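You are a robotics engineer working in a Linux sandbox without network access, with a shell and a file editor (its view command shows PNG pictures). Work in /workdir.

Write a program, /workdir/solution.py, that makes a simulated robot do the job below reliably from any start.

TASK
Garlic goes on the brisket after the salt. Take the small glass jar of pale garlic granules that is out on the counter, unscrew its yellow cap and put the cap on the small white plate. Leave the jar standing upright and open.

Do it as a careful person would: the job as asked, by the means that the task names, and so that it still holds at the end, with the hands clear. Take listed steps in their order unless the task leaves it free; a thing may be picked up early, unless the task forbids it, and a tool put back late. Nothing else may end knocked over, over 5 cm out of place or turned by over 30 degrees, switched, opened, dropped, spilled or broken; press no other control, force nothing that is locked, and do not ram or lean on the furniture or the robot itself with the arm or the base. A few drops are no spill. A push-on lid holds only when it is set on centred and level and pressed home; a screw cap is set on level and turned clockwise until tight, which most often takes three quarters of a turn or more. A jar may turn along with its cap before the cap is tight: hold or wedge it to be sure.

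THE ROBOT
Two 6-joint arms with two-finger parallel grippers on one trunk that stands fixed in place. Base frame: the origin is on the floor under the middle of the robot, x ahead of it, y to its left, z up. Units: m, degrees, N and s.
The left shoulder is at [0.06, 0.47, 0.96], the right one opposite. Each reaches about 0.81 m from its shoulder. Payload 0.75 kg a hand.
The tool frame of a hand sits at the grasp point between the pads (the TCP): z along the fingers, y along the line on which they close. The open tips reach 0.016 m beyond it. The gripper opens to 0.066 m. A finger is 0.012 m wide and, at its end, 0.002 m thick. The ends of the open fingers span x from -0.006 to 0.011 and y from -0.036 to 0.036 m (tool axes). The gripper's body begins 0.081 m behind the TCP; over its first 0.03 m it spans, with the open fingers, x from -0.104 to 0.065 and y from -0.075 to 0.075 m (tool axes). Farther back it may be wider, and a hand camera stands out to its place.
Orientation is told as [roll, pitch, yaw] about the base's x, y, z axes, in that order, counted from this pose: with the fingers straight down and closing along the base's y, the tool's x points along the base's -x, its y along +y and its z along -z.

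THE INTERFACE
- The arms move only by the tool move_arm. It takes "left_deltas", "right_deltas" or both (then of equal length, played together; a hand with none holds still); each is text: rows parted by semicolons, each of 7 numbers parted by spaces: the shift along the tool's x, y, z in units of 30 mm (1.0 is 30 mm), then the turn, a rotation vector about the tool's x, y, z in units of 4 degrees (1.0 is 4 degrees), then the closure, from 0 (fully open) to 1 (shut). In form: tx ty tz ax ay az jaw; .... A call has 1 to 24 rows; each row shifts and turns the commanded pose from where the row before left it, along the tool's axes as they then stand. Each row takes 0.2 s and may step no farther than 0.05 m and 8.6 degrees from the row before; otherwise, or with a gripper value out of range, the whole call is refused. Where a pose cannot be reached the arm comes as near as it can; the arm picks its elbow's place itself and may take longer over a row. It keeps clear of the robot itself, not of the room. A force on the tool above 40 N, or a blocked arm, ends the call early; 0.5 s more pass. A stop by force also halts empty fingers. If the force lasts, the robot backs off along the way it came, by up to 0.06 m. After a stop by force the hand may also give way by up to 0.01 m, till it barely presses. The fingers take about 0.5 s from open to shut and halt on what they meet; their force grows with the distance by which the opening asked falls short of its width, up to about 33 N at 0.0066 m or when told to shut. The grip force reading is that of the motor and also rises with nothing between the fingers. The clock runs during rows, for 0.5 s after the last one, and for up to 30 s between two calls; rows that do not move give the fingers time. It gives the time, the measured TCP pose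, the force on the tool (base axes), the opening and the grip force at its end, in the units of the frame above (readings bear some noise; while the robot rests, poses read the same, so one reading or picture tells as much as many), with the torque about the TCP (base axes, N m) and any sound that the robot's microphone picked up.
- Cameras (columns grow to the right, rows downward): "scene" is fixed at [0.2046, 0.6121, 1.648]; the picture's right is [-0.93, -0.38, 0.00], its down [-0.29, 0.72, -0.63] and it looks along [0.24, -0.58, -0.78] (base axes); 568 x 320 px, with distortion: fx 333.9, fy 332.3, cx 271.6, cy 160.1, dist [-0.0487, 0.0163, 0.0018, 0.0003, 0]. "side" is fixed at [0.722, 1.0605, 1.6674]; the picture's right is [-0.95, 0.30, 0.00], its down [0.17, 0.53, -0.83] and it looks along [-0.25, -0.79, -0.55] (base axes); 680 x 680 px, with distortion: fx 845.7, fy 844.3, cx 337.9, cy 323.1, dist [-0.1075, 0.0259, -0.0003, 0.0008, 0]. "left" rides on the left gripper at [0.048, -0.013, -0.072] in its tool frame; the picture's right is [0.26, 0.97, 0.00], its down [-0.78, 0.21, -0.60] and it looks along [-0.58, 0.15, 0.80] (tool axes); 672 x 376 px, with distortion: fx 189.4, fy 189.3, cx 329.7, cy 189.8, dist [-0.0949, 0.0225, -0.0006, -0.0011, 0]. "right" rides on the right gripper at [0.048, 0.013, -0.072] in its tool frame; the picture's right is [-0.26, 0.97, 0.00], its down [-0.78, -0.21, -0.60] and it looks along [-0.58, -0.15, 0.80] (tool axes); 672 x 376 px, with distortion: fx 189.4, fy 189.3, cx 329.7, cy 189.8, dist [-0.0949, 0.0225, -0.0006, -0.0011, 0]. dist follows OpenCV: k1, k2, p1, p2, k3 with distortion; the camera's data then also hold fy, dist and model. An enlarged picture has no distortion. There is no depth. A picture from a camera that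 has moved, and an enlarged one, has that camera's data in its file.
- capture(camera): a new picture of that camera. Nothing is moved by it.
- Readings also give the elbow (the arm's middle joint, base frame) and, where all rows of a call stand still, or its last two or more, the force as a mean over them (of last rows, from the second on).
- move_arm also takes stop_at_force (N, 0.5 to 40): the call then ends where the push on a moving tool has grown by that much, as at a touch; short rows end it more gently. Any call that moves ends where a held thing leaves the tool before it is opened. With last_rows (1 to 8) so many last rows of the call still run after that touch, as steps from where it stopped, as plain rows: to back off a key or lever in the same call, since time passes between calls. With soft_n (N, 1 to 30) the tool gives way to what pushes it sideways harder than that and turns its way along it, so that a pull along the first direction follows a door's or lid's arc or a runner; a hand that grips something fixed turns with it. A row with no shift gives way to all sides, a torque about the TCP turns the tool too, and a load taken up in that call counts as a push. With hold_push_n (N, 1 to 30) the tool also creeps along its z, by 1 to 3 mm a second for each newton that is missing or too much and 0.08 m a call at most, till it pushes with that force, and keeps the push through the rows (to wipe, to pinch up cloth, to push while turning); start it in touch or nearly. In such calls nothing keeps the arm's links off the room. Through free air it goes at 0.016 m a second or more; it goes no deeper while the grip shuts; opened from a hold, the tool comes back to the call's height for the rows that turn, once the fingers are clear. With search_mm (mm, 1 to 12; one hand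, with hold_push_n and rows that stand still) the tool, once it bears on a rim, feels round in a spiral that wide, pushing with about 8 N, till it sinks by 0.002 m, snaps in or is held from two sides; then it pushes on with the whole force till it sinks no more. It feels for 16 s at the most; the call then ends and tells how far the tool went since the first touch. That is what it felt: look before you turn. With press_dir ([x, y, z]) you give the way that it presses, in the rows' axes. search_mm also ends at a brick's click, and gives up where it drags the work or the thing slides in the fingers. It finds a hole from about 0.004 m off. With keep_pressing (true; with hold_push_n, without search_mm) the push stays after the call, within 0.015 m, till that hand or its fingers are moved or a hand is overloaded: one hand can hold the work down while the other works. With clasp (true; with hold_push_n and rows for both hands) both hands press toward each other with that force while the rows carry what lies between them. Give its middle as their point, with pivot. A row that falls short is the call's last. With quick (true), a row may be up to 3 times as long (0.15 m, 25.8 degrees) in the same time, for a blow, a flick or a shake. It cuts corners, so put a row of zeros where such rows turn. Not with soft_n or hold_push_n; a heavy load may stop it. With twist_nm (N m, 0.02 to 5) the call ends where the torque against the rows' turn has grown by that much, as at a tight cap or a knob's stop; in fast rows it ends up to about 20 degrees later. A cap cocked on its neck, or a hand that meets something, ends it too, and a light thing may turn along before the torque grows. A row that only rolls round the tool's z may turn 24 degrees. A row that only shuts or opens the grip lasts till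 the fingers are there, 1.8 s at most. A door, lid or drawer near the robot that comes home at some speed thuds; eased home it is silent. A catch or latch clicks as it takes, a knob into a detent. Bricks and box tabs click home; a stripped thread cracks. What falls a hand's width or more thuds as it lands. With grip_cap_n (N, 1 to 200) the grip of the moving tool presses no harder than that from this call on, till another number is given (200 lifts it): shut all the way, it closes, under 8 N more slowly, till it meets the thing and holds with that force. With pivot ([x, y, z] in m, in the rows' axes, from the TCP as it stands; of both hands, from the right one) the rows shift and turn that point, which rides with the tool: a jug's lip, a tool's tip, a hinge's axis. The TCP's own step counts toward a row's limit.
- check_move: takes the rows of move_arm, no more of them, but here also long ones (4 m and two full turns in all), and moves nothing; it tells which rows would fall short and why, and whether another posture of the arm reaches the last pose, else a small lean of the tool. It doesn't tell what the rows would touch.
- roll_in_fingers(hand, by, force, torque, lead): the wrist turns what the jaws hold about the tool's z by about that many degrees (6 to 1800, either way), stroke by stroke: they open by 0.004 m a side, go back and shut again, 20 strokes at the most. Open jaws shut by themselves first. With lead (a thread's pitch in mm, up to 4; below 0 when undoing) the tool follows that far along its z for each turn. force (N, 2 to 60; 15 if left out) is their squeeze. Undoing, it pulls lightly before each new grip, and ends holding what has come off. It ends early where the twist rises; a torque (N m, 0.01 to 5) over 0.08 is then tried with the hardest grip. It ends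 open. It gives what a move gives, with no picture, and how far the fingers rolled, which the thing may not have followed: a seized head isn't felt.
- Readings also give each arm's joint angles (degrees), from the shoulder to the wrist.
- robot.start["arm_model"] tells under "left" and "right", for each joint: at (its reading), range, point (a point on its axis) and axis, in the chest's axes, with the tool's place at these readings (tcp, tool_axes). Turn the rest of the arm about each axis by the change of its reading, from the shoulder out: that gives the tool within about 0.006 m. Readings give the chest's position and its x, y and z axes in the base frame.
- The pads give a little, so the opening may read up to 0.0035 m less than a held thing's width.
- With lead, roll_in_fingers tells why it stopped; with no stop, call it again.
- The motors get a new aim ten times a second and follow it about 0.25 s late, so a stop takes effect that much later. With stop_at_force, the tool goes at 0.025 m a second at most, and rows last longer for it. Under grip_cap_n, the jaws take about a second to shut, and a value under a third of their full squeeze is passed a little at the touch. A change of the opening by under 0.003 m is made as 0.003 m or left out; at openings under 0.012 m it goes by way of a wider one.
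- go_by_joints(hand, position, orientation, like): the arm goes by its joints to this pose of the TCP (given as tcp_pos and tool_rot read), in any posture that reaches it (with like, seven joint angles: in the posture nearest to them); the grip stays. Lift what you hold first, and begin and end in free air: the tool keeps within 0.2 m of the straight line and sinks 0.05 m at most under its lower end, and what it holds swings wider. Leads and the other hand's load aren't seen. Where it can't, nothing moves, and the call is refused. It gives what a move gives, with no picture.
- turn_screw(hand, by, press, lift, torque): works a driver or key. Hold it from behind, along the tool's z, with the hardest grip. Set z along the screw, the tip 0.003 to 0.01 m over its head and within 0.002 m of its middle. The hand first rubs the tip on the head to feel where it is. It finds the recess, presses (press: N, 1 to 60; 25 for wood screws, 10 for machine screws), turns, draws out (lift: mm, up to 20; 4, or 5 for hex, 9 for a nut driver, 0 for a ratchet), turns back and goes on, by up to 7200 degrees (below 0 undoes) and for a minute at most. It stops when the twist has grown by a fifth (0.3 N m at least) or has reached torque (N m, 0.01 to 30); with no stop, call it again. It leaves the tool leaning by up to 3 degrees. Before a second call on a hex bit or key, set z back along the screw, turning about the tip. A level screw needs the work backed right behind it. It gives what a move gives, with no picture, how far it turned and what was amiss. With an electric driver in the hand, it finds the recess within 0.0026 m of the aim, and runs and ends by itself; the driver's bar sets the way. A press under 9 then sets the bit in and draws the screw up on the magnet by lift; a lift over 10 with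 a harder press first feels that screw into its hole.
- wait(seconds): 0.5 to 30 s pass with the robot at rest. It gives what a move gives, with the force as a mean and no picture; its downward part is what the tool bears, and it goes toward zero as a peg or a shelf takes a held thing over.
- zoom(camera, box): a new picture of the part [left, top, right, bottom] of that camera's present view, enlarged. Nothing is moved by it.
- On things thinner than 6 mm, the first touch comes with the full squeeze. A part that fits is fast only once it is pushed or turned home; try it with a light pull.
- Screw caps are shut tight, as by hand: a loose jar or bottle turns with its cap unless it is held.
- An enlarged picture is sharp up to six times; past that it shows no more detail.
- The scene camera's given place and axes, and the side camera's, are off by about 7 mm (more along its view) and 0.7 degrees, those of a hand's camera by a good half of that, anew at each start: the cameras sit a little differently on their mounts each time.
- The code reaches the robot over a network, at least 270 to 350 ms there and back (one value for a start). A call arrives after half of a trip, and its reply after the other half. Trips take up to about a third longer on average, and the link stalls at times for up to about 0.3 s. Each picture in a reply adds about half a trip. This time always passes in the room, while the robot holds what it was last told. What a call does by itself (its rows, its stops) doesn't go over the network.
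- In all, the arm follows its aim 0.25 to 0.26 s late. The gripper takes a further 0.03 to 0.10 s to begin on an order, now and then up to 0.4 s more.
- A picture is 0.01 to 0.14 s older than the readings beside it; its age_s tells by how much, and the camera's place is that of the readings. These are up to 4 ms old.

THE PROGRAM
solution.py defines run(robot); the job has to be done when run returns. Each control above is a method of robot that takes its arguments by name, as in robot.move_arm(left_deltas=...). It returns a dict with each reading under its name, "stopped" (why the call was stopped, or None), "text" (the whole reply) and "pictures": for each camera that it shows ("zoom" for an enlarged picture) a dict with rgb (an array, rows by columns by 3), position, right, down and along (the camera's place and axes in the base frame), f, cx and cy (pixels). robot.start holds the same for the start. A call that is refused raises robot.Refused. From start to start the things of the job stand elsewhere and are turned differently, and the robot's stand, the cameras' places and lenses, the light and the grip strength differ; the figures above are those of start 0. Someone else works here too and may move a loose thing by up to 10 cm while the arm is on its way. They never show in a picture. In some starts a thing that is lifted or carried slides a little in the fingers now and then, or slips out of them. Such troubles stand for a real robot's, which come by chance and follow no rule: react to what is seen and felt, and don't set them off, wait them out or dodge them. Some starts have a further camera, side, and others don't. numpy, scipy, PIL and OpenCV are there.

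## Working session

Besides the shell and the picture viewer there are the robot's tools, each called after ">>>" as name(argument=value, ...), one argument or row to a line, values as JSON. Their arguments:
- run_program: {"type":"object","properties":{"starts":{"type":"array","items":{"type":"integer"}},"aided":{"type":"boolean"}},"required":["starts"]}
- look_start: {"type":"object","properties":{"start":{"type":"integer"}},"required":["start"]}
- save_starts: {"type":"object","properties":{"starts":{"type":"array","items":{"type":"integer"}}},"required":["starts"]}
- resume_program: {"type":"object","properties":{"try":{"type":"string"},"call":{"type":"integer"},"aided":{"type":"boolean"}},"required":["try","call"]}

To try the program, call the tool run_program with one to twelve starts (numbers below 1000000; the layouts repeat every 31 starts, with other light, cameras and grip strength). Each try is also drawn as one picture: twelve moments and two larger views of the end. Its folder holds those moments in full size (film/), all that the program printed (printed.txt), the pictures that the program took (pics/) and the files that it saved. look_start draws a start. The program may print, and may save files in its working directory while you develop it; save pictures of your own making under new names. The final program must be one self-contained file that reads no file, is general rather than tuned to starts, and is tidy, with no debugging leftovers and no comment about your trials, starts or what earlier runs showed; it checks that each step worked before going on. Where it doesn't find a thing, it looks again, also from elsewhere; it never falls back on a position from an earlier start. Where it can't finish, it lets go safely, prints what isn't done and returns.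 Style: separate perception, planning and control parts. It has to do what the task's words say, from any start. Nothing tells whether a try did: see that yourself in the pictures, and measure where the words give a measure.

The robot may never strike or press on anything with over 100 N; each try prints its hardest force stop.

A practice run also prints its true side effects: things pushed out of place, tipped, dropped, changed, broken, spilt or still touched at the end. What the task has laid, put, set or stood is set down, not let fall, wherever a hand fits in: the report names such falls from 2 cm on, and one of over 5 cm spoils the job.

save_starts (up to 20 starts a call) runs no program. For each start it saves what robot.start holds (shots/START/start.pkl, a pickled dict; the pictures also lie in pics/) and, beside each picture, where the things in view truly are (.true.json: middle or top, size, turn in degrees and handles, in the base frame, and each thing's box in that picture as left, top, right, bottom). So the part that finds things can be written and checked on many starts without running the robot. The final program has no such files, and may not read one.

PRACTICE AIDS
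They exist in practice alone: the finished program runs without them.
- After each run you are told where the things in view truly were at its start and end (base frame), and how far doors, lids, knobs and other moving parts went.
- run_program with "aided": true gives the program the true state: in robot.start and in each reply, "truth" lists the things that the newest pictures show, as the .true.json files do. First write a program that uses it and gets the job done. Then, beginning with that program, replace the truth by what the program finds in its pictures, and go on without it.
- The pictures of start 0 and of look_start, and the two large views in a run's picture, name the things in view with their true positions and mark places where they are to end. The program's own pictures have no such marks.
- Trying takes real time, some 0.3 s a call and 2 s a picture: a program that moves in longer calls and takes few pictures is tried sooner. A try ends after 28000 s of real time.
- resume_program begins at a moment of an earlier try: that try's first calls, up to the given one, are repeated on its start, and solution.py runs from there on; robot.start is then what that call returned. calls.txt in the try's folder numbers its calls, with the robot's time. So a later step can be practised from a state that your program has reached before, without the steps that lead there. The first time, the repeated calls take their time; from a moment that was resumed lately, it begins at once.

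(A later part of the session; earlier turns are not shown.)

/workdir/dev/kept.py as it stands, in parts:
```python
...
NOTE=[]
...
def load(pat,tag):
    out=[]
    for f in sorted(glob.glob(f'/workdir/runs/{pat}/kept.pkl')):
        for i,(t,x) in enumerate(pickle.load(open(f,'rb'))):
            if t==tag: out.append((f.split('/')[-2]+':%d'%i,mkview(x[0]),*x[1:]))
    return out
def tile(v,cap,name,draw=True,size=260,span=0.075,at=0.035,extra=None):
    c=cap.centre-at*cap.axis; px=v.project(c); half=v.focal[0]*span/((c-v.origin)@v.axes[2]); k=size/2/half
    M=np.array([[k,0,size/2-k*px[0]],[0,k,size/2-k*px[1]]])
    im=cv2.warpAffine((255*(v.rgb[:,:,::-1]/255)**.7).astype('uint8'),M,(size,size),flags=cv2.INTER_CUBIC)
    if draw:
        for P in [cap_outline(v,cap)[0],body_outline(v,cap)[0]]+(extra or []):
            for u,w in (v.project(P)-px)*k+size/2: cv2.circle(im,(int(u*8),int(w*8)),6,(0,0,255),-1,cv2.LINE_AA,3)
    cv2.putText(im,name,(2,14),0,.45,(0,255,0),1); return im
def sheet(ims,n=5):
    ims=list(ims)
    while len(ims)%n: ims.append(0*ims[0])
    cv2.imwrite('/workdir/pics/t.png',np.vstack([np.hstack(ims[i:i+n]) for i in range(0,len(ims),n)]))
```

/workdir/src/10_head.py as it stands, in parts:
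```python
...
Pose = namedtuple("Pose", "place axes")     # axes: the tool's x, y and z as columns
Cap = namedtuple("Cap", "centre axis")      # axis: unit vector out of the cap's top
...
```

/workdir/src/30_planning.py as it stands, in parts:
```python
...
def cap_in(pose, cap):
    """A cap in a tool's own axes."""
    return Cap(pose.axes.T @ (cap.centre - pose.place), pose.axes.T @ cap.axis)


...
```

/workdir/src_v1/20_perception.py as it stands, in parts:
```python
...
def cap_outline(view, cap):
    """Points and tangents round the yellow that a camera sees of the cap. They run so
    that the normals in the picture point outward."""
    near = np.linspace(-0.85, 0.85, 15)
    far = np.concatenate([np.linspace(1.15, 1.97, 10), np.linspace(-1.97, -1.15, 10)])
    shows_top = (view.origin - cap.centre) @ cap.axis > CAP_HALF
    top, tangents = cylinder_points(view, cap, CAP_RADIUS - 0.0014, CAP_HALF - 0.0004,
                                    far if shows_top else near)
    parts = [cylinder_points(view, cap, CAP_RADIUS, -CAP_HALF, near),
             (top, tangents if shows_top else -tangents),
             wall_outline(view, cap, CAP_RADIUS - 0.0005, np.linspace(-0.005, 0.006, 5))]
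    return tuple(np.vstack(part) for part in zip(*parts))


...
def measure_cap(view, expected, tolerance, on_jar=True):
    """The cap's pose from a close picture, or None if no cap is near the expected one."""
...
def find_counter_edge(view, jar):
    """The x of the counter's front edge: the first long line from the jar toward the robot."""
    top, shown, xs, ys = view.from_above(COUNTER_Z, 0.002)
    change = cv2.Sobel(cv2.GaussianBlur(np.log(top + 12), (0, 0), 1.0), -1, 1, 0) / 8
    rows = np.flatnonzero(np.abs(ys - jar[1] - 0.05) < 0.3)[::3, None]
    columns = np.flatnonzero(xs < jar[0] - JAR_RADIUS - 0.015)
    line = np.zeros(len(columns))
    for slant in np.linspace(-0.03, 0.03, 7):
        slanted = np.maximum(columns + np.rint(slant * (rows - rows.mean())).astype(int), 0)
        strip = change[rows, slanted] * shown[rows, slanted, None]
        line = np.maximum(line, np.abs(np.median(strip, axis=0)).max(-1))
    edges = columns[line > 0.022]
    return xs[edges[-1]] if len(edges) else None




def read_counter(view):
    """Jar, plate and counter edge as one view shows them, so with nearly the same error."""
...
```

```bash
cd /workdir && cat src/30_planning.py src/40_control.py
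```

```text
# ------------------------------------------------------------------------------------
# Planning
# ------------------------------------------------------------------------------------

SHOULDERS = {"left": np.array([0.06, 0.47, 0.96]), "right": np.array([0.06, -0.47, 0.96])}
HAND_LENGTH = 0.2       # from the wrist to the TCP
EASY_REACH = 0.575      # from the shoulder to the wrist
GRIP_HEIGHT = 0.054     # of the holding hand's TCP over the jar's foot
GRIP_DIP = 15.0         # keeps the camera under that hand off the counter
GRIP_SHORT = 0.003      # how far that TCP stays short of the jar's axis
GRIP_SKEW = 22.0        # between the fingers and the line from the shoulder: a bent wrist
CAP_IN_HAND = np.array([0.003, 0.0, 0.01])
HOVER = 0.028           # drawn back by this, the fingertips are clear above the cap

Station = namedtuple("Station", "foot axis")


def hand_axes(fingers, back):
    """Tool axes with the fingers along one direction and the hand's back (-x) toward another."""
    z = unit(fingers)
    x = -unit(across(np.asarray(back, float), z))
    return np.column_stack([x, np.cross(z, x), z])


def shifted(pose, by):
    return Pose(pose.place + by, pose.axes)


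def turned(pose, rotation, about):
    return Pose(about + rotation @ (pose.place - about), rotation @ pose.axes)


def cap_in(pose, cap):
    """A cap in a tool's own axes."""
    return Cap(pose.axes.T @ (cap.centre - pose.place), pose.axes.T @ cap.axis)


def cap_at(pose, held):
    """The reverse of cap_in."""
    return Cap(pose.place + pose.axes @ held.centre, pose.axes @ held.axis)


def foot_of(cap):
    return cap.centre - CAP_HEIGHT * cap.axis


def cap_over(foot, axis=UP):
    return Cap(foot + CAP_HEIGHT * axis, axis)


def stretch(hand, pose):
    return np.linalg.norm(pose.place - HAND_LENGTH * pose.axes[:, 2] - SHOULDERS[hand])


def approach_for(foot):
    """The level direction in which the right hand's fingers point at a jar."""
    return unit(across(foot - SHOULDERS["right"], UP)) @ turn(UP, -GRIP_SKEW).T


def side_grip(cap, approach, back=0.0, up=0.0):
    """The right hand's pose round the jar's body, or short of it and over it."""
    ahead = unit(across(approach, cap.axis))
    dip = np.radians(GRIP_DIP)
    return Pose(foot_of(cap) + (GRIP_HEIGHT + up) * cap.axis - (GRIP_SHORT + back) * ahead,
                hand_axes(np.cos(dip) * ahead - np.sin(dip) * cap.axis, cap.axis))


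def top_grip(cap, back, up=0.0):
    """The left hand's pose round the cap, or over it."""
    axes = hand_axes(-cap.axis, back)
    return Pose(cap.centre - axes @ CAP_IN_HAND + up * cap.axis, axes)


def leaning(point, degrees):
    """An axis through a point that leans toward the left shoulder."""
    return turn(np.cross(UP, SHOULDERS["left"] - point), degrees) @ UP


def lean_for_reach(points, length):
    """The least lean that puts the left wrist, that far up from each point, in easy reach."""
    leans = np.arange(0.0, 61.0)
    way = np.atleast_2d(points) - SHOULDERS["left"]
    out = np.linalg.norm(way[:, :2], axis=1)[:, None] - length * np.sin(np.radians(leans))
    over = way[:, 2:] + length * np.cos(np.radians(leans))
    return leans[np.maximum(np.hypot(out, over), EASY_REACH).argmin(1)]


def distance_to_lines(point, starts, ends):
    """How near some straight stretches come to a point."""
    ways = ends - starts
    shares = ((point - starts) * ways).sum(-1) / np.maximum((ways ** 2).sum(-1), 1e-9)
    return np.linalg.norm(starts + np.clip(shares, 0, 1)[:, None] * ways - point, axis=-1)


def plan_station(jar, plate, edge):
    """Where to hold the jar for opening: on the counter, with jar and hand off the plate both
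    there and on the way, in the left hand's reach with little lean, and near where it stands."""
    feet = grid(np.arange(edge + 0.05, 0.56, 0.005), np.arange(-0.35, 0.16, 0.005), [COUNTER_Z])
    leans = lean_for_reach(feet, CAP_HEIGHT + CAP_IN_HAND[2] + HOVER + HAND_LENGTH)
    room = distance_to_lines(plate, feet, feet - HAND_LENGTH * approach_for(feet))
    passing = distance_to_lines(plate, jar, feet)
    costs = (leans + 20 * np.linalg.norm(feet - jar, axis=1)
             + 150 * np.maximum(0.17 - room, 0) + 5000 * np.maximum(0.15 - room, 0)
             + 5000 * np.maximum(min(0.14, np.linalg.norm(jar - plate)) - passing, 0)
             + 150 * np.maximum(edge + 0.07 - feet[:, 0], 0)
             + 5000 * np.maximum(feet[:, 1] - plate[1], 0))
    best = costs.argmin()
    return Station(feet[best], leaning(feet[best], leans[best]))


def rim_drop(radius, axis):
    """How far the rim of a tilted disc hangs below its middle."""
    return radius * np.linalg.norm(axis[:2])


def ground_under(cap):
    """The point under a jar's foot that is level with its lowest rim."""
    return foot_of(cap) - rim_drop(JAR_RADIUS, cap.axis) * UP


def carrying_pose(held, ground, axis, up):
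    """The right hand's pose that holds the jar in it over a point, along an axis."""
    axes = hand_axes(axis, -approach_for(ground)) @ hand_axes(held.axis, [0, 0, -1]).T
    return Pose(ground + (rim_drop(JAR_RADIUS, axis) + up) * UP - axes @ foot_of(held), axes)


def sits_well(held):
    """Whether the jar is where it belongs in the right hand; else the hands could meet."""
    jar = cap_over(np.zeros(3))
    ideal = cap_in(side_grip(jar, heading(0)), jar)
    slide = held.centre - ideal.centre
    return (abs(slide @ ideal.axis) < 0.006 and np.linalg.norm(slide) < 0.012
            and angle_between(held.axis, ideal.axis) < 10)


def low_grip(ground, swing, up):
    """The left hand's pose for a cap on or over a point, leaning as far as reach asks. At
    no swing the hand's back faces away from the shoulder."""
    lean = lean_for_reach(ground, CAP_HALF + CAP_IN_HAND[2] + HOVER + HAND_LENGTH)[0]
    axis = leaning(ground, lean)
    back = turn(UP, swing) @ across(ground - SHOULDERS["left"], UP)
    return top_grip(Cap(ground + (CAP_HALF + up) * UP, axis), back)


def viewing_pose(ground, swing, up):
    """The left hand's pose from which its camera looks at a point past the fingers."""
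    pose = low_grip(ground, swing, up)
    return within_reach("left", shifted(pose, 0.5 * up * across(pose.axes[:, 0], UP)))


def spot_on(plate):
    """Where the cap goes: the plate's middle, or a little nearer if that is far to reach."""
    way = across(plate - SHOULDERS["left"], UP)
    nearer = np.clip(np.linalg.norm(way) - 0.52, 0.0, 0.02)
    return plate + PLATE_FLOOR * UP - nearer * unit(way)


def within_reach(hand, pose):
    """A pose, drawn level toward the shoulder as far as easy reach asks."""
    inward = unit(across(SHOULDERS[hand] - pose.place, UP))
    while stretch(hand, pose) > EASY_REACH + 0.002:
        pose = shifted(pose, 0.002 * inward)
    return pose


def twist_between(start, goal):
    """The shift and the turn (radians) from one pose to another, in the base frame."""
    return np.append(goal.place - start.place,
                     Rotation.from_matrix(goal.axes @ start.axes.T).as_rotvec())


def twisted(pose, twist):
    return Pose(pose.place + twist[:3], Rotation.from_rotvec(twist[3:]).as_matrix() @ pose.axes)


def straight_path(start, goal, step, step_degrees=6.0):
    twist = twist_between(start, goal)
    count = 1 + int(max(np.linalg.norm(twist[:3]) / step,
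                        np.degrees(np.linalg.norm(twist[3:])) / step_degrees))
    return [twisted(start, twist * index / count) for index in range(1, count + 1)]


def rows_through(start, aims, jaw):
    """Rows of move_arm that lead from a pose through others."""
    rows = []
    for aim in aims:
        for pose in straight_path(start, aim, 0.045, 8.0):
            shift, spin = twist_between(start, pose).reshape(2, 3) @ start.axes
            rows.append([*(shift / 0.03), *(np.degrees(spin) / 4), jaw])
            start = pose
    return rows


class Linkage:
    """An arm's joints (in radians). Each sticks until its motor has wound up against the
    friction, so an aim has to lead a joint by that much in the direction that it is to go."""

    def __init__(self, model, chest):
        self.zero, self.axes = np.radians(model["at"]), np.array(model["axis"], float)
        self.points = np.array(model["point"]) + chest
        self.tool = Pose(np.array(model["tcp"]) + chest, np.array(model["tool_axes"]).T)

    def state(self, angles):
        """The tool's pose and its Jacobian."""
        rotation, shift, axes, points = np.eye(3), np.zeros(3), [], []
        for axis, point, angle in zip(self.axes, self.points, angles - self.zero):
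            axes.append(rotation @ axis)
            points.append(rotation @ point + shift)
            rotation = rotation @ Rotation.from_rotvec(axis * angle).as_matrix()
            shift = points[-1] - rotation @ point
        pose = Pose(rotation @ self.tool.place + shift, rotation @ self.tool.axes)
        return pose, np.hstack([np.cross(axes, pose.place - points), axes]).T

    def wound(self, wind, change, pose):
        """The wind after the joints have turned. The shoulder's friction grows with its load."""
        reach = np.linalg.norm((pose.place - self.points[1])[:2])
        full = np.radians([0.12, 0.15 + 1.6 * reach, 0.0, 0.33, 0.15, 0.25, 0.1])
        return np.clip(wind + 8 * change, -full, full)

    def lead(self, start, path, angles, wind):
        """The aims that take the tool along a path, and the joints' wind at its end."""
        aims, first_wind = [], wind
        drift = twist_between(start, self.state(angles)[0])
        for pose in path:
            reached, jacobian = self.state(angles)
            miss = twist_between(reached, twisted(pose, drift))
            change = np.linalg.lstsq(jacobian, miss, rcond=0.005)[0]
            angles, wind = angles + change, self.wound(wind, change, pose)
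            aims.append(twisted(pose, jacobian @ (wind - first_wind)))
        return aims, wind


# ------------------------------------------------------------------------------------
# Control
# ------------------------------------------------------------------------------------

OPEN, AJAR, SHUT = 0.0, 0.18, 1.0
PRESS_WIND = np.radians([0.0, 0.4, 0.0, 0.0, 0.0, 0.0, 0.0])    # added by bearing down


class Setback(Exception):
    """A step didn't work; the text tells what was noticed."""


class Rig:
    """The robot and its newest readings."""

    def __init__(self, robot):
        self.robot, self.reply = robot, robot.start
        self.fixed_cameras = [name for name in ("scene", "side") if name in robot.start["pictures"]]

    def ask(self, control, **arguments):
        try:
            return getattr(self.robot, control)(**arguments)
        except self.robot.Refused as refusal:
            raise Setback(f"{control} was refused: {refusal}") from refusal

    def move_arm(self, **arguments):
        self.reply = self.ask("move_arm", **arguments)
        return self.reply["stopped"]

    def picture(self, camera):
        return self.ask("capture", camera=camera)["pictures"][camera]


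class Arm:
    """One arm with its gripper and camera."""

    def __init__(self, rig, name):
        self.rig, self.name, self.jaw = rig, name, OPEN
        self.linkage = Linkage(rig.reply["arm_model"][name], np.array(rig.reply["chest position"]))
        self.wind = np.zeros(7)
        self.first_view, self.first_pose = View(rig.reply["pictures"][name]), self.pose
        self.mount_error = camera_mount_error(self.first_view, self.pose, self.gap)

    @property
    def pose(self):
        angles = self.rig.reply[self.name + "_tool_rot"]
        return Pose(np.array(self.rig.reply[self.name + "_tcp_pos"], float),
                    Rotation.from_euler("xyz", angles, degrees=True).as_matrix() * [-1, 1, -1])

    @property
    def angles(self):
        return np.radians(self.rig.reply[self.name + "_joint angles"])

    @property
    def gap(self):
        return self.rig.reply[self.name + "_finger_gap"]

    def holds(self, radius=None):
        """Whether the fingers are shut on something, or on something of that radius."""
        if radius is None:
            return self.jaw == SHUT and self.gap > 0.008
        return self.jaw == SHUT and abs(self.gap - 2 * radius + 0.002) < 0.0035

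    def play(self, rows, **options):
        """Runs rows of move_arm; tells why they were stopped, if they were."""
        for first in range(0, len(rows), 24):
            text = "; ".join(" ".join(f"{value:.4f}" for value in row)
                             for row in rows[first:first + 24])
            stopped = self.rig.move_arm(**{self.name + "_deltas": text}, **options)
            if stopped:
                self.wind = np.zeros(7)
                return stopped
        return None

    def move(self, goal, step=0.03):
        """One straight move; tells why it was stopped, if it was."""
        start = self.pose
        path = straight_path(start, goal, step)
        aims, self.wind = self.linkage.lead(start, path, self.angles, self.wind)
        stopped = self.play(rows_through(start, aims, self.jaw))
        note('MV', self.name, 'way', ((goal.place - start.place) * 1000).round(), 'err', ((self.pose.place - goal.place) * 1000).round(1), rv(self.pose.axes @ goal.axes.T))  #DBG
        return stopped

    def shift(self, by, step=0.03):
        return self.move(shifted(self.pose, by), step)

    def miss(self, goal):
        """How far off a pose the tool is; three degrees count as much as five millimetres."""
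        shift, spin = np.linalg.norm(twist_between(self.pose, goal).reshape(2, 3), axis=1)
        return max(shift, 0.1 * spin)

    def settle(self, goal, within, step=0.03):
        """Moves to a pose and makes up for what is left. A hand that is held up on the way
        takes its push back."""
        push = np.zeros(3)
        for attempt in range(4):
            if self.miss(goal) < within:
                return
            stopped = self.move(goal, step)
            push = np.zeros(3) if stopped else push + goal.place - self.pose.place
            if attempt and self.miss(goal) > max(within, 0.012):
                self.shift(-push)
                raise Setback(f"the {self.name} hand was held up")

    def set_jaw(self, jaw):
        self.jaw = jaw
        self.play([[0, 0, 0, 0, 0, 0, jaw]] * 2)

    def touch_down(self):
        """Lowers what the hand holds till it rests on something."""
        for _ in range(6):
            height, angles = self.pose.place[2], self.angles
            stopped = self.play([[0, 0, 0, 0, 0, 0, self.jaw]] * 10, hold_push_n=2,
                                press_dir=(self.pose.axes.T @ -UP).tolist())
            self.wind = self.linkage.wound(self.wind, self.angles - angles, self.pose)
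            if not stopped and height - self.pose.place[2] < 0.002:
                self.wind = self.wind + PRESS_WIND
                return
        raise Setback(f"the {self.name} hand felt nothing to rest on")

    def release(self, jaw):
        """Eases off what the hand bears down on and opens the fingers."""
        self.shift(0.002 * UP)
        self.set_jaw(jaw)

    def view(self):
        return View(self.rig.picture(self.name), self.pose.axes @ self.mount_error)

    def close_view(self, point, radius):
        """An enlarged view of what lies within a radius of a point."""
        local = self.pose.axes.T @ (point - self.pose.place)
        point = self.first_pose.place + self.first_pose.axes @ (local - self.mount_error)
        view = self.first_view
        half = view.focal[0] * radius / np.linalg.norm(point - view.origin)
        half = np.clip(half, 45, view.size.min() / 2 - 1)
        middle = np.clip(view.project(point), half, view.size - half)
        box = [int(value) for value in (*(middle - half), *(middle + half))]
        picture = self.rig.ask("zoom", camera=self.name, box=box)["pictures"]["zoom"]
        return View(picture, self.pose.axes @ self.mount_error)

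    def find_cap(self, expected, tolerance, on_jar=True):
        """The cap as this hand's camera places it, or None."""
        close = self.close_view(expected.centre - 0.03 * on_jar * expected.axis, 0.08)
        cap = measure_cap(close, expected, tolerance, on_jar)
        keep('hold' if self.name == 'right' else 'top', close, expected, cap, self.pose)  #DBG
        cap = cap or measure_cap(self.view(), expected, tolerance, on_jar)
        note('seen', self.name, cap and (((cap.centre - expected.centre) * 1000).round(1), np.degrees(cap.axis[:2]).round(1), (cap_in(self.pose, cap).centre * 1000).round(1)))  #DBG
        return cap

    def follow_cap(self, expected, tolerance, on_jar=True):
        """As find_cap, where the step can't go on without it."""
        cap = self.find_cap(expected, tolerance, on_jar)
        if cap is None:
            raise Setback(f"the {self.name} hand's camera lost the cap")
        return cap
```

```bash
cd /workdir && cat src/50_job.py; cat dev/build.sh; cat dev/spy.py; cat dev/brief.sh; cat dev/t_hold.py; cat dev/kept.py
```

```text
# ------------------------------------------------------------------------------------
# The job
# ------------------------------------------------------------------------------------

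# Places from which the left hand's camera overlooks the counter, and the way it faces.
LOOKOUTS = (((0.30, 0.42, 1.17), -45), ((0.32, 0.22, 1.19), -40), ((0.30, 0.60, 1.17), -60))
# The right hand's way to the jar: how far short of the grip and how far over it.
APPROACH_STAGES = ((0.13, 0.09), (0.08, 0.02), (0.04, 0.0), (0.0, 0.0))
PASSING_HEIGHT = 1.10   # with its TCP this high, the right hand passes over the jar
HOLDER_REST = np.array([0.38, -0.30, 1.07])     # where an imagined jar would be in its grip
CARRY_HEIGHT = 0.012    # just clear of the counter, so that the jar has no way to fall
STROKE = 64.0           # a wider swing of the left hand would meet the right one
THREAD = 270.0          # a cap takes at least this much turning
PLATE_SWING = 40.0      # turns the left hand's back away from the jar
ROUNDS = 10


class Job:
    def __init__(self, robot):
        self.rig = Rig(robot)
        self.holder, self.opener = Arm(self.rig, "right"), Arm(self.rig, "left")
        self.held = None            # the jar's cap, or its place, in the holder's axes
        self.upright = UP           # the true vertical in the holder's readings
        self.jar = None             # where the holder has left the jar
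        self.plate = None
        self.turned = 0.0
        self.jar_open = False
        self.cap_in_hand = False
        self.cap_laid = False

    # Looking

    def park_opener(self, lookout=0):
        place, facing = LOOKOUTS[lookout]
        self.opener.settle(Pose(np.array(place), hand_axes(-UP, heading(facing))), 0.02)

    def search(self, find, what):
        """What the cameras find: the fixed ones, else the hands', else from another lookout."""
        for lookout in range(len(LOOKOUTS)):
            self.park_opener(lookout)
            fixed = (View(self.rig.picture(name)) for name in self.rig.fixed_cameras)
            for views in (fixed, (arm.view() for arm in (self.opener, self.holder))):
                found = [result for result in map(find, views) if result is not None]
                if found:
                    self.park_opener()
                    return found
        raise Setback(f"{what} could not be found")

    def read_layout(self):
        return max(self.search(read_counter, "jar or plate"), key=lambda layout: layout.clarity)

    # The jar

    def jar_in_hand(self):
        return cap_at(self.holder.pose, self.held)

    def take_jar(self):
        arm = self.holder
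        cap = cap_over(self.search(find_jar, "the jar")[0], self.upright)
        ahead, axes_seen = approach_for(cap.centre), [self.upright]
        first = side_grip(cap, ahead, *APPROACH_STAGES[0])
        if arm.pose.axes[2, 2] < -0.8:
            arm.move(within_reach("right", Pose(first.place + 0.07 * UP, hand_axes(-UP, ahead))))
        arm.settle(shifted(first, 0.04 * UP), 0.01)
        for back, up in APPROACH_STAGES:
            arm.settle(side_grip(cap, ahead, back, up), 0.004 + 0.04 * back, 0.012 + 0.1 * back)
            seen = arm.follow_cap(cap, 0.018 + 0.3 * back)
            axes_seen.append(seen.axis)
            cap = Cap(seen.centre, unit(np.median(axes_seen, axis=0)))
        arm.settle(side_grip(cap, ahead), 0.003, 0.01)
        self.held, self.upright = cap_in(arm.pose, cap), cap.axis
        arm.set_jaw(SHUT)
        self.check_grip()

    def check_grip(self):
        arm = self.holder
        if not arm.holds():
            raise Setback("the jar is not in the fingers")
        self.held = cap_in(arm.pose, arm.follow_cap(self.jar_in_hand(), 0.07))
        if not (arm.holds(JAR_RADIUS) and sits_well(self.held)):
            raise Setback("the jar has slid in the fingers")

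    def bring_jar(self):
        """Carries the jar to where the left hand can open it, and leans it toward that hand."""
        arm, layout = self.holder, self.read_layout()
        offset = ground_under(self.jar_in_hand()) - layout.jar
        self.plate = layout.plate + across(offset, UP)
        station = plan_station(layout.jar, layout.plate, layout.edge)
        note('layout', layout, 'station', station, 'offset', offset)  #DBG
        if np.linalg.norm(station.foot - layout.jar) > 0.015:
            arm.settle(shifted(arm.pose, CARRY_HEIGHT * UP), 0.005)
            self.check_grip()
            goal = carrying_pose(self.held, station.foot + offset, self.upright, CARRY_HEIGHT)
            arm.move(goal, 0.01)
            self.check_grip()
            arm.touch_down()
        if angle_between(station.axis, UP) > 3:
            self.rest_jar(station.axis)
        self.check_grip()

    def rest_jar(self, axis):
        """Turns the jar, about its foot, to lie along an axis and rests it on the counter."""
        self.holder.move(carrying_pose(self.held, ground_under(self.jar_in_hand()), axis, 0.003))
        self.holder.touch_down()

    def leave_jar(self):
        """Stands the jar upright if it is held, and draws the right hand back and up."""
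        arm = self.holder
        if arm.holds():
            self.rest_jar(self.upright)
            self.jar = self.jar_in_hand()
            arm.release(OPEN)
        else:
            arm.set_jaw(OPEN)
        start = arm.pose
        if start.place[2] < COUNTER_Z + CAP_HEIGHT + 0.04 and self.held is not None:
            away = -unit(across(start.axes[:, 2], UP))
            for back in (0.02, 0.05):
                arm.move(shifted(start, back * away + 0.2 * back * UP), 0.01)
            if self.turned:
                self.jar_open = arm.find_cap(cap_at(start, self.held), 0.04) is None
            arm.shift(0.04 * away + 0.03 * UP)
        self.held = None
        arm.shift(max(PASSING_HEIGHT - arm.pose.place[2], 0.0) * UP)
        arm.move(side_grip(cap_over(HOLDER_REST), approach_for(HOLDER_REST)))

    # The cap

    def unscrew(self):
        arm = self.opener
        cap, back = self.jar_in_hand(), -self.holder.pose.axes[:, 2]
        inward = unit(across(SHOULDERS["left"] - cap.centre, UP))
        arm.settle(shifted(top_grip(cap, back, HOVER + 0.05), 0.08 * inward), 0.01)
        first = arm.follow_cap(cap, 0.08)
        arm.settle(top_grip(first, back, HOVER + 0.005), 0.005)
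        cap = arm.follow_cap(first, 0.03)
        axis = unit(first.axis + cap.axis)
        back = turn(axis, -STROKE / 2) @ back
        for _ in range(9):
            arm.set_jaw(AJAR)
            arm.settle(top_grip(Cap(cap.centre, axis), back), 0.005, 0.01)
            cap = arm.follow_cap(Cap(cap.centre, axis), 0.02)
            arm.settle(top_grip(Cap(cap.centre, axis), back), 0.003, 0.01)
            self.stroke()
            if self.turned > THREAD and self.cap_lifts(axis):
                return
        raise Setback("the cap does not come off")

    def stroke(self):
        """Grips the cap and turns it counter-clockwise."""
        arm = self.opener
        arm.set_jaw(SHUT)
        note('GRIP', arm.gap, self.holder.gap, self.holder.pose.place)  #DBG
        if not arm.holds(CAP_RADIUS):
            raise Setback("the fingers missed the cap")
        start = arm.pose
        middle, axis = start.place + start.axes @ CAP_IN_HAND, -start.axes[:, 2]
        stopped = arm.move(shifted(turned(start, turn(axis, STROKE), middle), 0.001 * axis))
        self.turned += angle_between(start.axes[:, 0], arm.pose.axes[:, 0])
        if stopped or not (arm.holds(CAP_RADIUS) and self.holder.holds(JAR_RADIUS)):
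            raise Setback(f"a stroke went wrong ({stopped or 'a grip was lost'})")

    def cap_lifts(self, axis):
        """Pulls lightly on the cap; if it comes, lifts it clear of the jar's neck."""
        arm = self.opener

        def apart():
            return (arm.pose.place - self.holder.pose.place) @ axis

        before = apart()
        for _ in range(2):
            stopped = arm.shift(0.008 * axis)
            note('PULL', apart() - before, self.holder.pose.place, arm.gap)  #DBG
            if stopped or not arm.holds():
                break
            if apart() - before > 0.006:
                arm.settle(shifted(arm.pose, (HOVER + before - apart()) * axis), 0.005, 0.01)
                self.cap_in_hand = True
                return True
        return False

    def check_cap(self):
        if not self.opener.holds():
            self.cap_in_hand = False
            raise Setback("the cap has slipped out of the fingers")

    def carry_cap(self, goal, within, step=0.03):
        self.opener.move(goal, step)
        self.check_cap()
        self.opener.settle(goal, within, step)
        self.check_cap()

    def sight_plate(self):
        """Updates the plate's place; tells whether the left hand's own camera saw it."""
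        view = self.opener.view()
        found = find_plate(view)
        keep('plate', view, self.plate, found, self.opener.pose)  #DBG
        note('plate', self.plate, found, self.opener.gap)  #DBG
        if found is not None:
            self.plate = found[0]
        return found is not None

    def lay_cap(self):
        arm = self.opener
        inward = unit(across(SHOULDERS["left"] - arm.pose.place, UP))
        self.carry_cap(shifted(arm.pose, 0.05 * inward + 0.01 * UP), 0.02)
        for up in (0.1, 0.05, 0.05, 0.05):
            plate = self.plate
            goal = viewing_pose(spot_on(plate), PLATE_SWING, up)
            self.carry_cap(goal, 0.01)
            if not self.sight_plate():
                self.plate = max(self.search(find_plate, "the plate"), key=lambda found: found[1])[0]
            elif up < 0.1 and np.linalg.norm(self.plate - plate) < 0.03:
                break
        else:
            raise Setback("the plate could not be made out")
        self.carry_cap(low_grip(spot_on(self.plate), PLATE_SWING, 0.02), 0.005, 0.015)
        arm.touch_down()
        note('DOWN', arm.pose.place, arm.gap)  #DBG
        self.check_cap()
        self.cap_in_hand = False
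        arm.release(AJAR)

    def withdraw_opener(self):
        """Opens the left hand and draws it back along its fingers, then toward its shoulder."""
        arm = self.opener
        arm.set_jaw(AJAR)
        if arm.pose.place[2] < COUNTER_Z + CAP_HEIGHT + 0.06:
            arm.move(within_reach("left", shifted(arm.pose, -HOVER * arm.pose.axes[:, 2])), 0.01)
            inward = unit(across(SHOULDERS["left"] - arm.pose.place, UP))
            arm.move(within_reach("left", shifted(arm.pose, 0.07 * inward + 0.06 * UP)))
        arm.set_jaw(OPEN)

    def cap_is_on_plate(self):
        arm = self.opener
        for _ in range(2):
            arm.settle(viewing_pose(spot_on(self.plate), PLATE_SWING, 0.12), 0.02)
            if self.sight_plate():
                cap = arm.find_cap(Cap(spot_on(self.plate) + CAP_HALF * UP, UP), 0.08, False)
                note('FINAL', cap and cap.centre - self.plate)  #DBG
                return cap is not None and np.linalg.norm((cap.centre - self.plate)[:2]) < 0.06
            self.plate = max(self.search(find_plate, "the plate"), key=lambda found: found[1])[0]
        raise Setback("the plate could not be made out")

    def fetch_cap(self):
        raise Setback("the cap is not on the plate")

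    # The whole

    def advance(self):
        """Does the next part of the job; tells whether all is done."""
        if not (self.jar_open or self.cap_in_hand):
            self.take_jar()
            self.bring_jar()
            self.unscrew()
        elif not self.cap_in_hand:
            if self.cap_is_on_plate():
                return True
            self.fetch_cap()
        self.lay_cap()
        return False

    def clear_hands(self):
        if not self.cap_in_hand:
            self.withdraw_opener()
        if self.held is not None or self.holder.pose.place[2] < PASSING_HEIGHT - 0.02:
            self.leave_jar()


def run(robot):
    job = Job(robot)
    for _ in range(ROUNDS):
        try:
            if job.advance():
                job.park_opener()
                print("Done: the jar stands open and its cap lies on the plate.")
                return
        except Setback as setback:
            print("Setback:", setback)
            note('SETBACK', setback)  #DBG
        job.clear_hands()
    print("Not done")
#!/bin/bash
# build.sh [experiment file] : dev build of solution.py
cd /workdir; cat src/10_head.py src/20_perception.py src/30_planning.py src/40_control.py ${1:-src/50_job.py} dev/spy.py > solution.py; python -m py_compile solution.py


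import pickle as _pickle, time as _time
np.set_printoptions(suppress=True, precision=4, linewidth=200)
_LOG = []; _CALLS = []
def note(*a):
    with open('log.txt', 'a') as f: print(*a, file=f)
def keep(tag, *things):
    _LOG.append((tag, things))
def rv(R): return np.degrees(Rotation.from_matrix(R).as_rotvec()).round(1)
class _Spy:
    def __init__(s, robot):
        s.r = robot; s.start = robot.start; s.Refused = robot.Refused; s.n = 0; s.truth = None
    def __getattr__(s, name):
        def f(**k):
            r = getattr(s.r, name)(**k); s.n += 1
            if 'truth' in r and r.get('pictures'):
                s.truth = {t['name']: t for t in r['truth']}
                note('   truth', {n: (t['centre'], t['tilt'], t['yaw']) for n, t in s.truth.items() if n in ('lid', 'spice jar', 'side plate')})
            if name != 'check_move' and 't' in r: _CALLS.append((name, k, {a: b for a, b in r.items() if a not in ('pictures', 'text', 'truth')}))
            hs = [h for h in ('left', 'right') if h + '_deltas' in k or k.get('hand') == h]
            ks = {a: (len(b.split(';')) if 'deltas' in a else b) for a, b in k.items()}
            line = '#%d %s %s t=%s' % (s.n, name, ks, r.get('t'))
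            if name == 'check_move' or name == 'roll_in_fingers': line += ' ' + r['text'][:900].replace('\n', ' | ')
            if name != 'check_move':
              for h in hs:
                line += '\n      %s %s %s F%s T%s gap %s %s q%s' % (h[0], r[h + '_tcp_pos'], r[h + '_tool_rot'], r[h + '_force'], r[h + '_wrist_torque'], r[h + '_finger_gap'], r[h + '_finger_force'], [round(q) for q in r[h + '_joint angles']])
            if r.get('stopped'): line += ' STOPPED ' + str(r['stopped'])
            if 'sound' in r: line += ' SOUND ' + str(r['sound'])
            note(line)
            return r
        return f
_run = run
def run(robot):
    try:
        _run(_Spy(robot))
    except Exception:
        import traceback; note(traceback.format_exc()); print(traceback.format_exc()[-600:])
    finally:
        _pickle.dump(({a: b for a, b in robot.start.items() if a != 'pictures'}, _CALLS), open('calls.pkl', 'wb'))
        if _LOG:
            def plain(x):
                if isinstance(x, View): return {'View': {k: (v.astype('uint8') if k == 'rgb' else v) for k, v in x.__dict__.items()}}
                if isinstance(x, (tuple, list)): return [plain(y) for y in x]
                return x
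            _pickle.dump([(t, plain(x)) for t, x in _LOG], open('kept.pkl', 'wb'))
#!/bin/bash
for d in "$@"; do echo "== $d"; grep -E "^(seen|SETBACK|FINAL|MOVED|GRIP|PULL|DOWN|plate|layout|Trace|[A-Z][a-zA-Z]*Error)|STOPPED|SOUND" $d/log.txt | sed -E 's/array|np.float64//g; s/([0-9]\.[0-9]{3})[0-9]+/\1/g; s/ +/ /g' | cut -c1-${W:-230}; done
exec(open('/workdir/dev/kept.py').read())
ims=[]; tag=sys.argv[2]
for name,v,exp,old,pose in load(sys.argv[1],tag):
    exp=Cap(*exp); t=time.time(); new=measure_cap(v,exp,0.1); t=time.time()-t; sh=NOTE[-1][0]; c2=measure_cap(v,exp,0.1,False)
    print(name,sh,new and ((new.centre-exp.centre)*1e3,np.degrees(new.axis),np.degrees(c2.axis),(c2.centre-new.centre)*1e3),'%.1f'%t)
    ims.append(tile(v,new or exp,name[4:]+('' if new else ' NONE'),size=220,span=.075 if tag=='hold' else .045,at=.035 if tag=='hold' else .015))
sheet(ims,6)
import sys,glob,pickle,time
exec(''.join(open('/workdir/src/'+f).read() for f in ('10_head.py','20_perception.py','30_planning.py')))
np.set_printoptions(suppress=True,precision=1,linewidth=200)
NOTE=[]
def note(*a): NOTE.append(a)
def mkview(d):
    v=View.__new__(View); v.__dict__.update(d['View']); v.rgb=v.rgb.astype('f4'); return v
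def load(pat,tag):
    out=[]
    for f in sorted(glob.glob(f'/workdir/runs/{pat}/kept.pkl')):
        for i,(t,x) in enumerate(pickle.load(open(f,'rb'))):
            if t==tag: out.append((f.split('/')[-2]+':%d'%i,mkview(x[0]),*x[1:]))
    return out
def tile(v,cap,name,draw=True,size=260,span=0.075,at=0.035,extra=None):
    c=cap.centre-at*cap.axis; px=v.project(c); half=v.focal[0]*span/((c-v.origin)@v.axes[2]); k=size/2/half
    M=np.array([[k,0,size/2-k*px[0]],[0,k,size/2-k*px[1]]])
    im=cv2.warpAffine((255*(v.rgb[:,:,::-1]/255)**.7).astype('uint8'),M,(size,size),flags=cv2.INTER_CUBIC)
    if draw:
        for P in [cap_outline(v,cap)[0],body_outline(v,cap)[0]]+(extra or []):
            for u,w in (v.project(P)-px)*k+size/2: cv2.circle(im,(int(u*8),int(w*8)),6,(0,0,255),-1,cv2.LINE_AA,3)
    cv2.putText(im,name,(2,14),0,.45,(0,255,0),1); return im
def sheet(ims,n=5):
    ims=list(ims)
    while len(ims)%n: ims.append(0*ims[0])
    cv2.imwrite('/workdir/pics/t.png',np.vstack([np.hstack(ims[i:i+n]) for i in range(0,len(ims),n)]))
```

```bash
cd /workdir && python - <<'E'
import re
p='src/20_perception.py'; s=open(p).read()
s=s.replace("""    near = np.linspace(-0.85, 0.85, 15)
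    far = np.concatenate([np.linspace(1.15, 1.97, 10), np.linspace(-1.97, -1.15, 10)])
""","""    near = np.linspace(-0.85, 0.85, 18)
    far = 2 * np.sign(near) - near
""")
s=s.replace("return xs[edges[-1]] if len(edges) else None\n\n\n\n\n","return xs[edges[-1]] if len(edges) else None\n\n\n")
open(p,'w').write(s)
E
ls runs | tr '\n' ' '; nproc; free -g
cat > dev/t_all.py <<'E'
exec(open('/workdir/dev/kept.py').read())
from multiprocessing import Pool
L=load(sys.argv[1],sys.argv[2])
def f(i):
    name,v,exp,old,pose=L[i]; exp=Cap(*exp)
    new=measure_cap(v,exp,0.1); sh=NOTE[-1][0]
    if new is None: return name,sh,None
    pose=Pose(*pose)
    return name,sh,(new.centre-exp.centre)*1e3,np.degrees(new.axis-exp.axis),cap_in(pose,new).centre*1e3, np.linalg.norm(new.centre-v.origin)*1e3
with Pool(4) as p:
    R=p.map(f,range(len(L)))
pickle.dump(R,open(sys.argv[3],'wb'))
for r in R:
    if r[2] is None or np.linalg.norm(r[3])>5: print(*r)
print(len(R))
E
time python dev/t_all.py '01[1-4]_*' hold /tmp/h0.pkl
```

```text
003_start2 004_start2 005_start12 005_start13 005_start18 005_start22 005_start25 005_start3 005_start5 005_start8 006_start10 006_start5 007_start5 007_start6 008_start10 008_start11 008_start6 009_start0 009_start1 009_start17 009_start2 009_start29 009_start3 009_start4 009_start7 009_start8 009_start9 010_start1 010_start2 010_start3 010_start5 011_start0 011_start1 011_start4 012_start1 012_start4 013_start14 013_start15 013_start16 013_start29 014_start19 014_start20 014_start21 014_start23 014_start24 014_start26 014_start27 014_start28 014_start29 014_start30 2
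               total        used        free      shared  buff/cache   available
Mem:               3           0           3           0           0           3
Swap:              0           0           0
011_start1:2       share 0.83 [-11.7  -1.6  -4.6] [-8.9 -2.9  0.8] [-40.5   1.4  19.9] 126.7277775491223
011_start4:1       share 0.93 [5.1 2.2 6.9] [ 5.9  3.5 -0.5] [-50.8  -1.9  73.9] 187.55547088589617
012_start4:3       share 0.87 [-5.2 -1.7 -1.3] [-4.2 -2.7  0.4] [-36.5   1.4 -15.7] 111.76347719792388
013_start14:17       share 0.50 None
013_start15:8       share 0.89 [ 4.5 -0.1  1. ] [ 7.8  4.7 -0.6] [-46.8  -0.9  77.8] 181.37093986511246
013_start15:22       share 0.50 None
013_start16:17       share 0.50 None
013_start29:17       share 0.50 None
014_start19:17       share 0.50 None
014_start20:23       share 0.50 None
014_start21:1       share 0.91 [11.4 -3.   4.7] [ 5.1  1.8 -0.4] [-50.6  -4.1  81.9] 187.44747968881177
014_start21:17       share 0.50 None
014_start26:17       share 0.50 None
014_start28:17       share 0.50 None
014_start29:17       share 0.50 None
014_start30:17       share 0.50 None
140
real	0m36.658s
user	1m3.518s
sys	0m5.826s
```

```bash
cd /workdir && cat > dev/t_some.py <<'E'
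exec(open('/workdir/dev/kept.py').read())
ims=[]
for spec in sys.argv[2:]:
    run,i=spec.split(':')
    for name,v,exp,old,pose in load(run,sys.argv[1]):
        if name==spec:
            exp=Cap(*exp); new=measure_cap(v,exp,0.1); c2=measure_cap(v,exp,0.1,False)
            print(name,new and ((new.centre-exp.centre)*1e3,np.degrees(new.axis),np.degrees(c2.axis),(c2.centre-exp.centre)*1e3))
            ims.append(tile(v,new or exp,name,size=400,span=.065))
sheet(ims,3)
E
python dev/t_some.py hold 011_start1:1 011_start1:2 011_start4:1 012_start4:3 013_start15:8 014_start21:1
```

```text
011_start1:1 (array([ 1.7, -0.3,  1.2]), array([ 0.1, -0.9, 57.3]), array([ 0.5, -0.5, 57.3]), array([ 0.5, -0.7,  0.6]))
011_start1:2 (array([-11.7,  -1.6,  -4.6]), array([ 0.6, -0.6, 57.3]), array([ 2.4,  0.5, 57.2]), array([-13.5,  -2.1,  -5.9]))
011_start4:1 (array([5.1, 2.2, 6.9]), array([ 7.4,  2.3, 56.8]), array([-1.8, -3.6, 57.2]), array([4.9, 2.5, 8.7]))
012_start4:3 (array([-5.2, -1.7, -1.3]), array([ 2.7, -0.4, 57.2]), array([ 2.9, -1.3, 57.2]), array([-4.9, -1.4, -1. ]))
013_start15:8 (array([ 4.5, -0.1,  1. ]), array([ 7.8,  3.4, 56.7]), array([-4.5, -4.3, 57. ]), array([ 4.6, -0.8,  2.8]))
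014_start21:1 (array([11.4, -3. ,  4.7]), array([ 6.7,  2.1, 56.9]), array([ 0.8, -1. , 57.3]), array([12.1, -2.5,  6.3]))
```

View /workdir/pics/t.png

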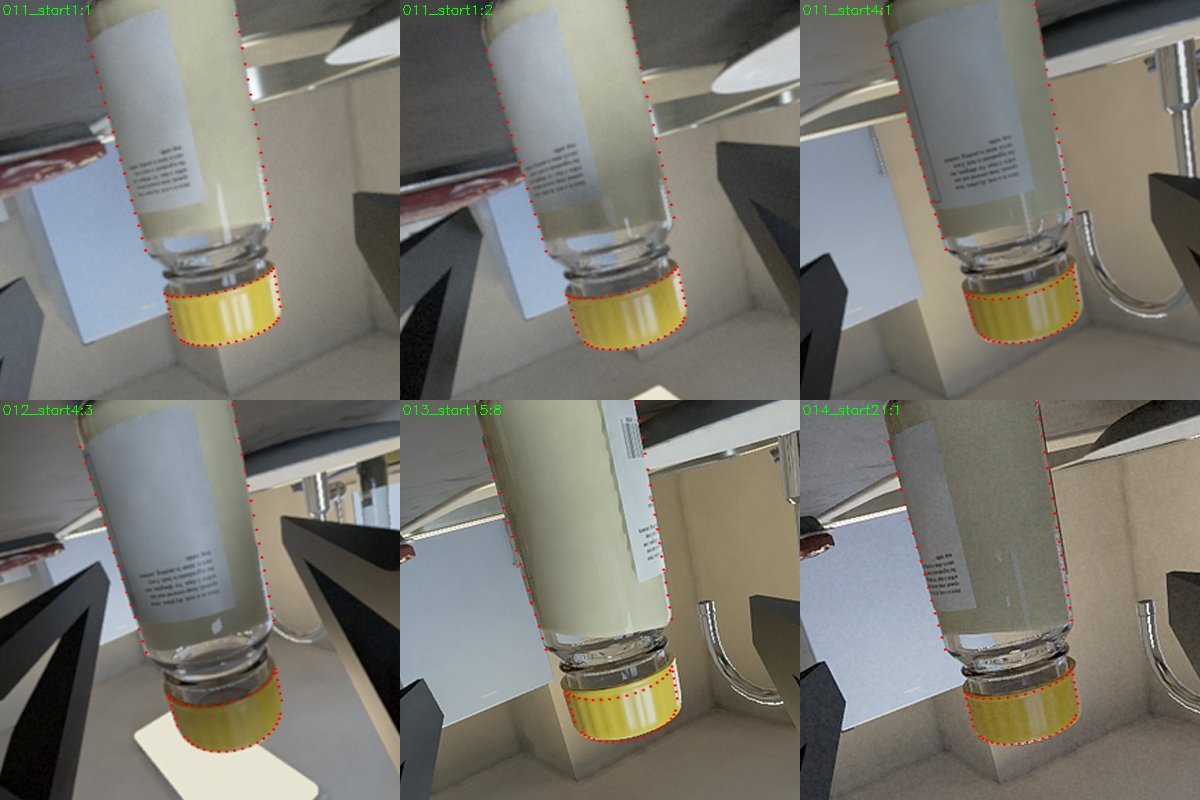

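```bash
cd /workdir && python - <<'E'
import pickle, numpy as np
np.set_printoptions(suppress=True,precision=1,linewidth=200)
R=pickle.load(open('/tmp/h0.pkl','rb'))
from itertools import groupby
for k,g in groupby(R,key=lambda r:r[0].split(':')[0]):
    print(k,' '.join(str(r[4].round(0).astype(int)).replace('  ',' ') for r in g if r[2] is not None and r[5]<110))
E
cat runs/014_start20/printed.txt; W=200 dev/brief.sh runs/014_start20 | head -60
```

```text
011_start0 
011_start1 [-42  0 -11] [-39  0 -12] [-39  0 -12]
011_start4 
012_start1 [-38  1 -12] [-36 -1 -12] [-36 -1 -11]
012_start4 
013_start14 [-39 -2 -8] [-38 -1 -8] [-39 -1 -9] [-39  0 -8] [-39  0 -7]
013_start15 [-29  2 -3]
013_start16 
013_start29 [-41  0 -8] [-40  0 -9] [-40  0 -9] [-38  0 -9] [-38 -1 -9]
014_start19 
014_start20 [-25  0 -8]
014_start21 
014_start26 [-41  1 -10] [-40  0 -9] [-40  0 -9] [-38  1 -9] [-39  1 -10]
014_start28 
014_start29 [-41  1 -8] [-41  0 -9] [-42  0 -10] [-41  1 -9] [-43  0 -8]
014_start30 [-37  0 -10] [-37  0 -10] [-38  1 -10] [-38  0 -10]
Setback: the jar has slid in the fingers
Done: the jar stands open and its cap lies on the plate.
== runs/014_start20
seen right (([-13.3, 31. , 0.6]), ([0. , 0.2]), ([ 16.7, 33. , 136.6]))
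seen right (([ 2. , -0.6, -4.7]), ([1.6, 0.7]), ([-39.1, -1.2, 77. ]))
seen right (([ 3.5, -1.2, 1.2]), ([-0.7, -0.5]), ([-51.5, -2.2, 34.2]))
seen right (([-0.7, -1.1, -1.2]), ([1.4, 0.4]), ([-38.8, -1.7, -8.5]))
seen right (([-0.5, 0.9, 2.1]), ([-0.2, 1. ]), ([-40.7, -0.7, -9.3]))
layout Layout(jar=([ 0.419 , -0.170, 0.91 ]), plate=([0.393, 0.065, 0.91 ]), edge=(0.284), clarity=np.float32(0.919)) station Station(foot=([ 0.354, -0.095, 0.91 ]), axis=([-0.172, 0.332, 0.927])) off
seen right (([ -3.3, -0.3, -16. ]), ([1.4, 0.4]), ([-24.4, -0.2, -8.3]))
SETBACK the jar has slid in the fingers
seen right (([-14.2, 30.8, 0.2]), ([0.1, 0.2]), ([ 16. , 33. , 136.6]))
seen right (([ 2.5, -1.2, -4.4]), ([1.4, 0.6]), ([-38.7, -2.8, 78.1]))
seen right (([ 2.9, -0.8, 0.6]), ([ 0.1, -0.2]), ([-51.9, -1. , 33.6]))
seen right (([-0.1, -1.5, -0.4]), ([1.3, 0.2]), ([-39.5, -2.4, -8.1]))
seen right (([-1.9, 2.5, -0.3]), ([0.9, 0.7]), ([-38.9, 0.5, -9.1]))
layout Layout(jar=([ 0.417, -0.163, 0.91 ]), plate=([0.393, 0.065, 0.91 ]), edge=(0.284), clarity=np.float32(0.919)) station Station(foot=([ 0.354, -0.095, 0.91 ]), axis=([-0.172, 0.332, 0.927])) offs
seen right (([-0.2, 0.1, -0.2]), ([1.5, 1.3]), ([-38.6, 0.7, -9.2]))
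seen right (([0.1, 0.3, 0.3]), ([-0.5, -0.1]), ([-39. , 0.9, -9.1]))
seen right (([1.8, 1.3, 1. ]), ([-9.3, 19.6]), ([-40.5, 0.7, -7.2]))
seen left (([ 9.5, -9.4, 7.6]), ([-11. , 20.6]), ([ -1.1, 92.2, 109.9]))
seen left (([-1. , -1.5, -1.3]), ([-10.6, 19.3]), ([ 3.2, 0.2, 42.8]))
seen left (([-1. , 0. , -0.7]), ([-10.5, 19.2]), ([ 1.7, -0.8, 11.1]))
GRIP 0.037 0.041 [ 0.343 -0.068 0.961]
seen left (([-0.1, -1.5, 1.6]), ([-10. , 18.4]), ([2.8, 1.9, 7.7]))
GRIP 0.038 0.040 [ 0.343 -0.068 0.961]
seen left (([-0.1, 0.4, 0.3]), ([-9.2, 18.7]), ([ 3.8, -1.2, 7.3]))
GRIP 0.037 0.040 [ 0.343 -0.067 0.961 ]
seen left (([ 0.4, -1.1, 1.1]), ([-9.4, 17.9]), ([ 3.6, -0.8, 10. ]))
GRIP 0.038 0.040 [ 0.344 -0.069 0.960]
seen left (([-0.9, -1. , 0.9]), ([-9.3, 17.2]), ([2.5, 0.5, 9.5]))
GRIP 0.038 0.04 [ 0.344 -0.069 0.959]
PULL 0.003 [ 0.343 -0.068 0.96 ] 0.038
PULL 0.015 [ 0.343 -0.068 0.96 ] 0.039
plate [0.386 0.065 0.91 ] (([0.399, 0.056, 0.91 ]), np.float32(0.653)) 0.037
plate [0.399 0.056 0.91 ] (([0.399, 0.056, 0.91 ]), np.float32(0.635)) 0.037
DOWN [0.395 0.065 0.935] 0.037
seen right None
plate [0.399 0.056 0.91 ] (([0.399, 0.056, 0.91 ]), np.float32(0.802)) 0.066
seen left (([ 3.9, -1.2, 0.4]), ([3., 1.]), ([-60. , -0.5, 128.1]))
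FINAL [-0.005 0.010 0.015]
```

```bash
cd /workdir && cat > dev/t_open.py <<'E'
exec(open('/workdir/dev/kept.py').read())
ims=[]
R=pickle.load(open('/tmp/h0.pkl','rb'))
names=[r[0] for r in R if r[2] is None]
for spec in names:
    run,i=spec.split(':')
    for name,v,exp,old,pose in load(run,'hold'):
        if name==spec:
            exp=Cap(*exp)
            ims.append(tile(v,exp,name,size=300,span=.08))
sheet(ims,4)
E
python dev/t_open.py
```

```text
(no output)
```

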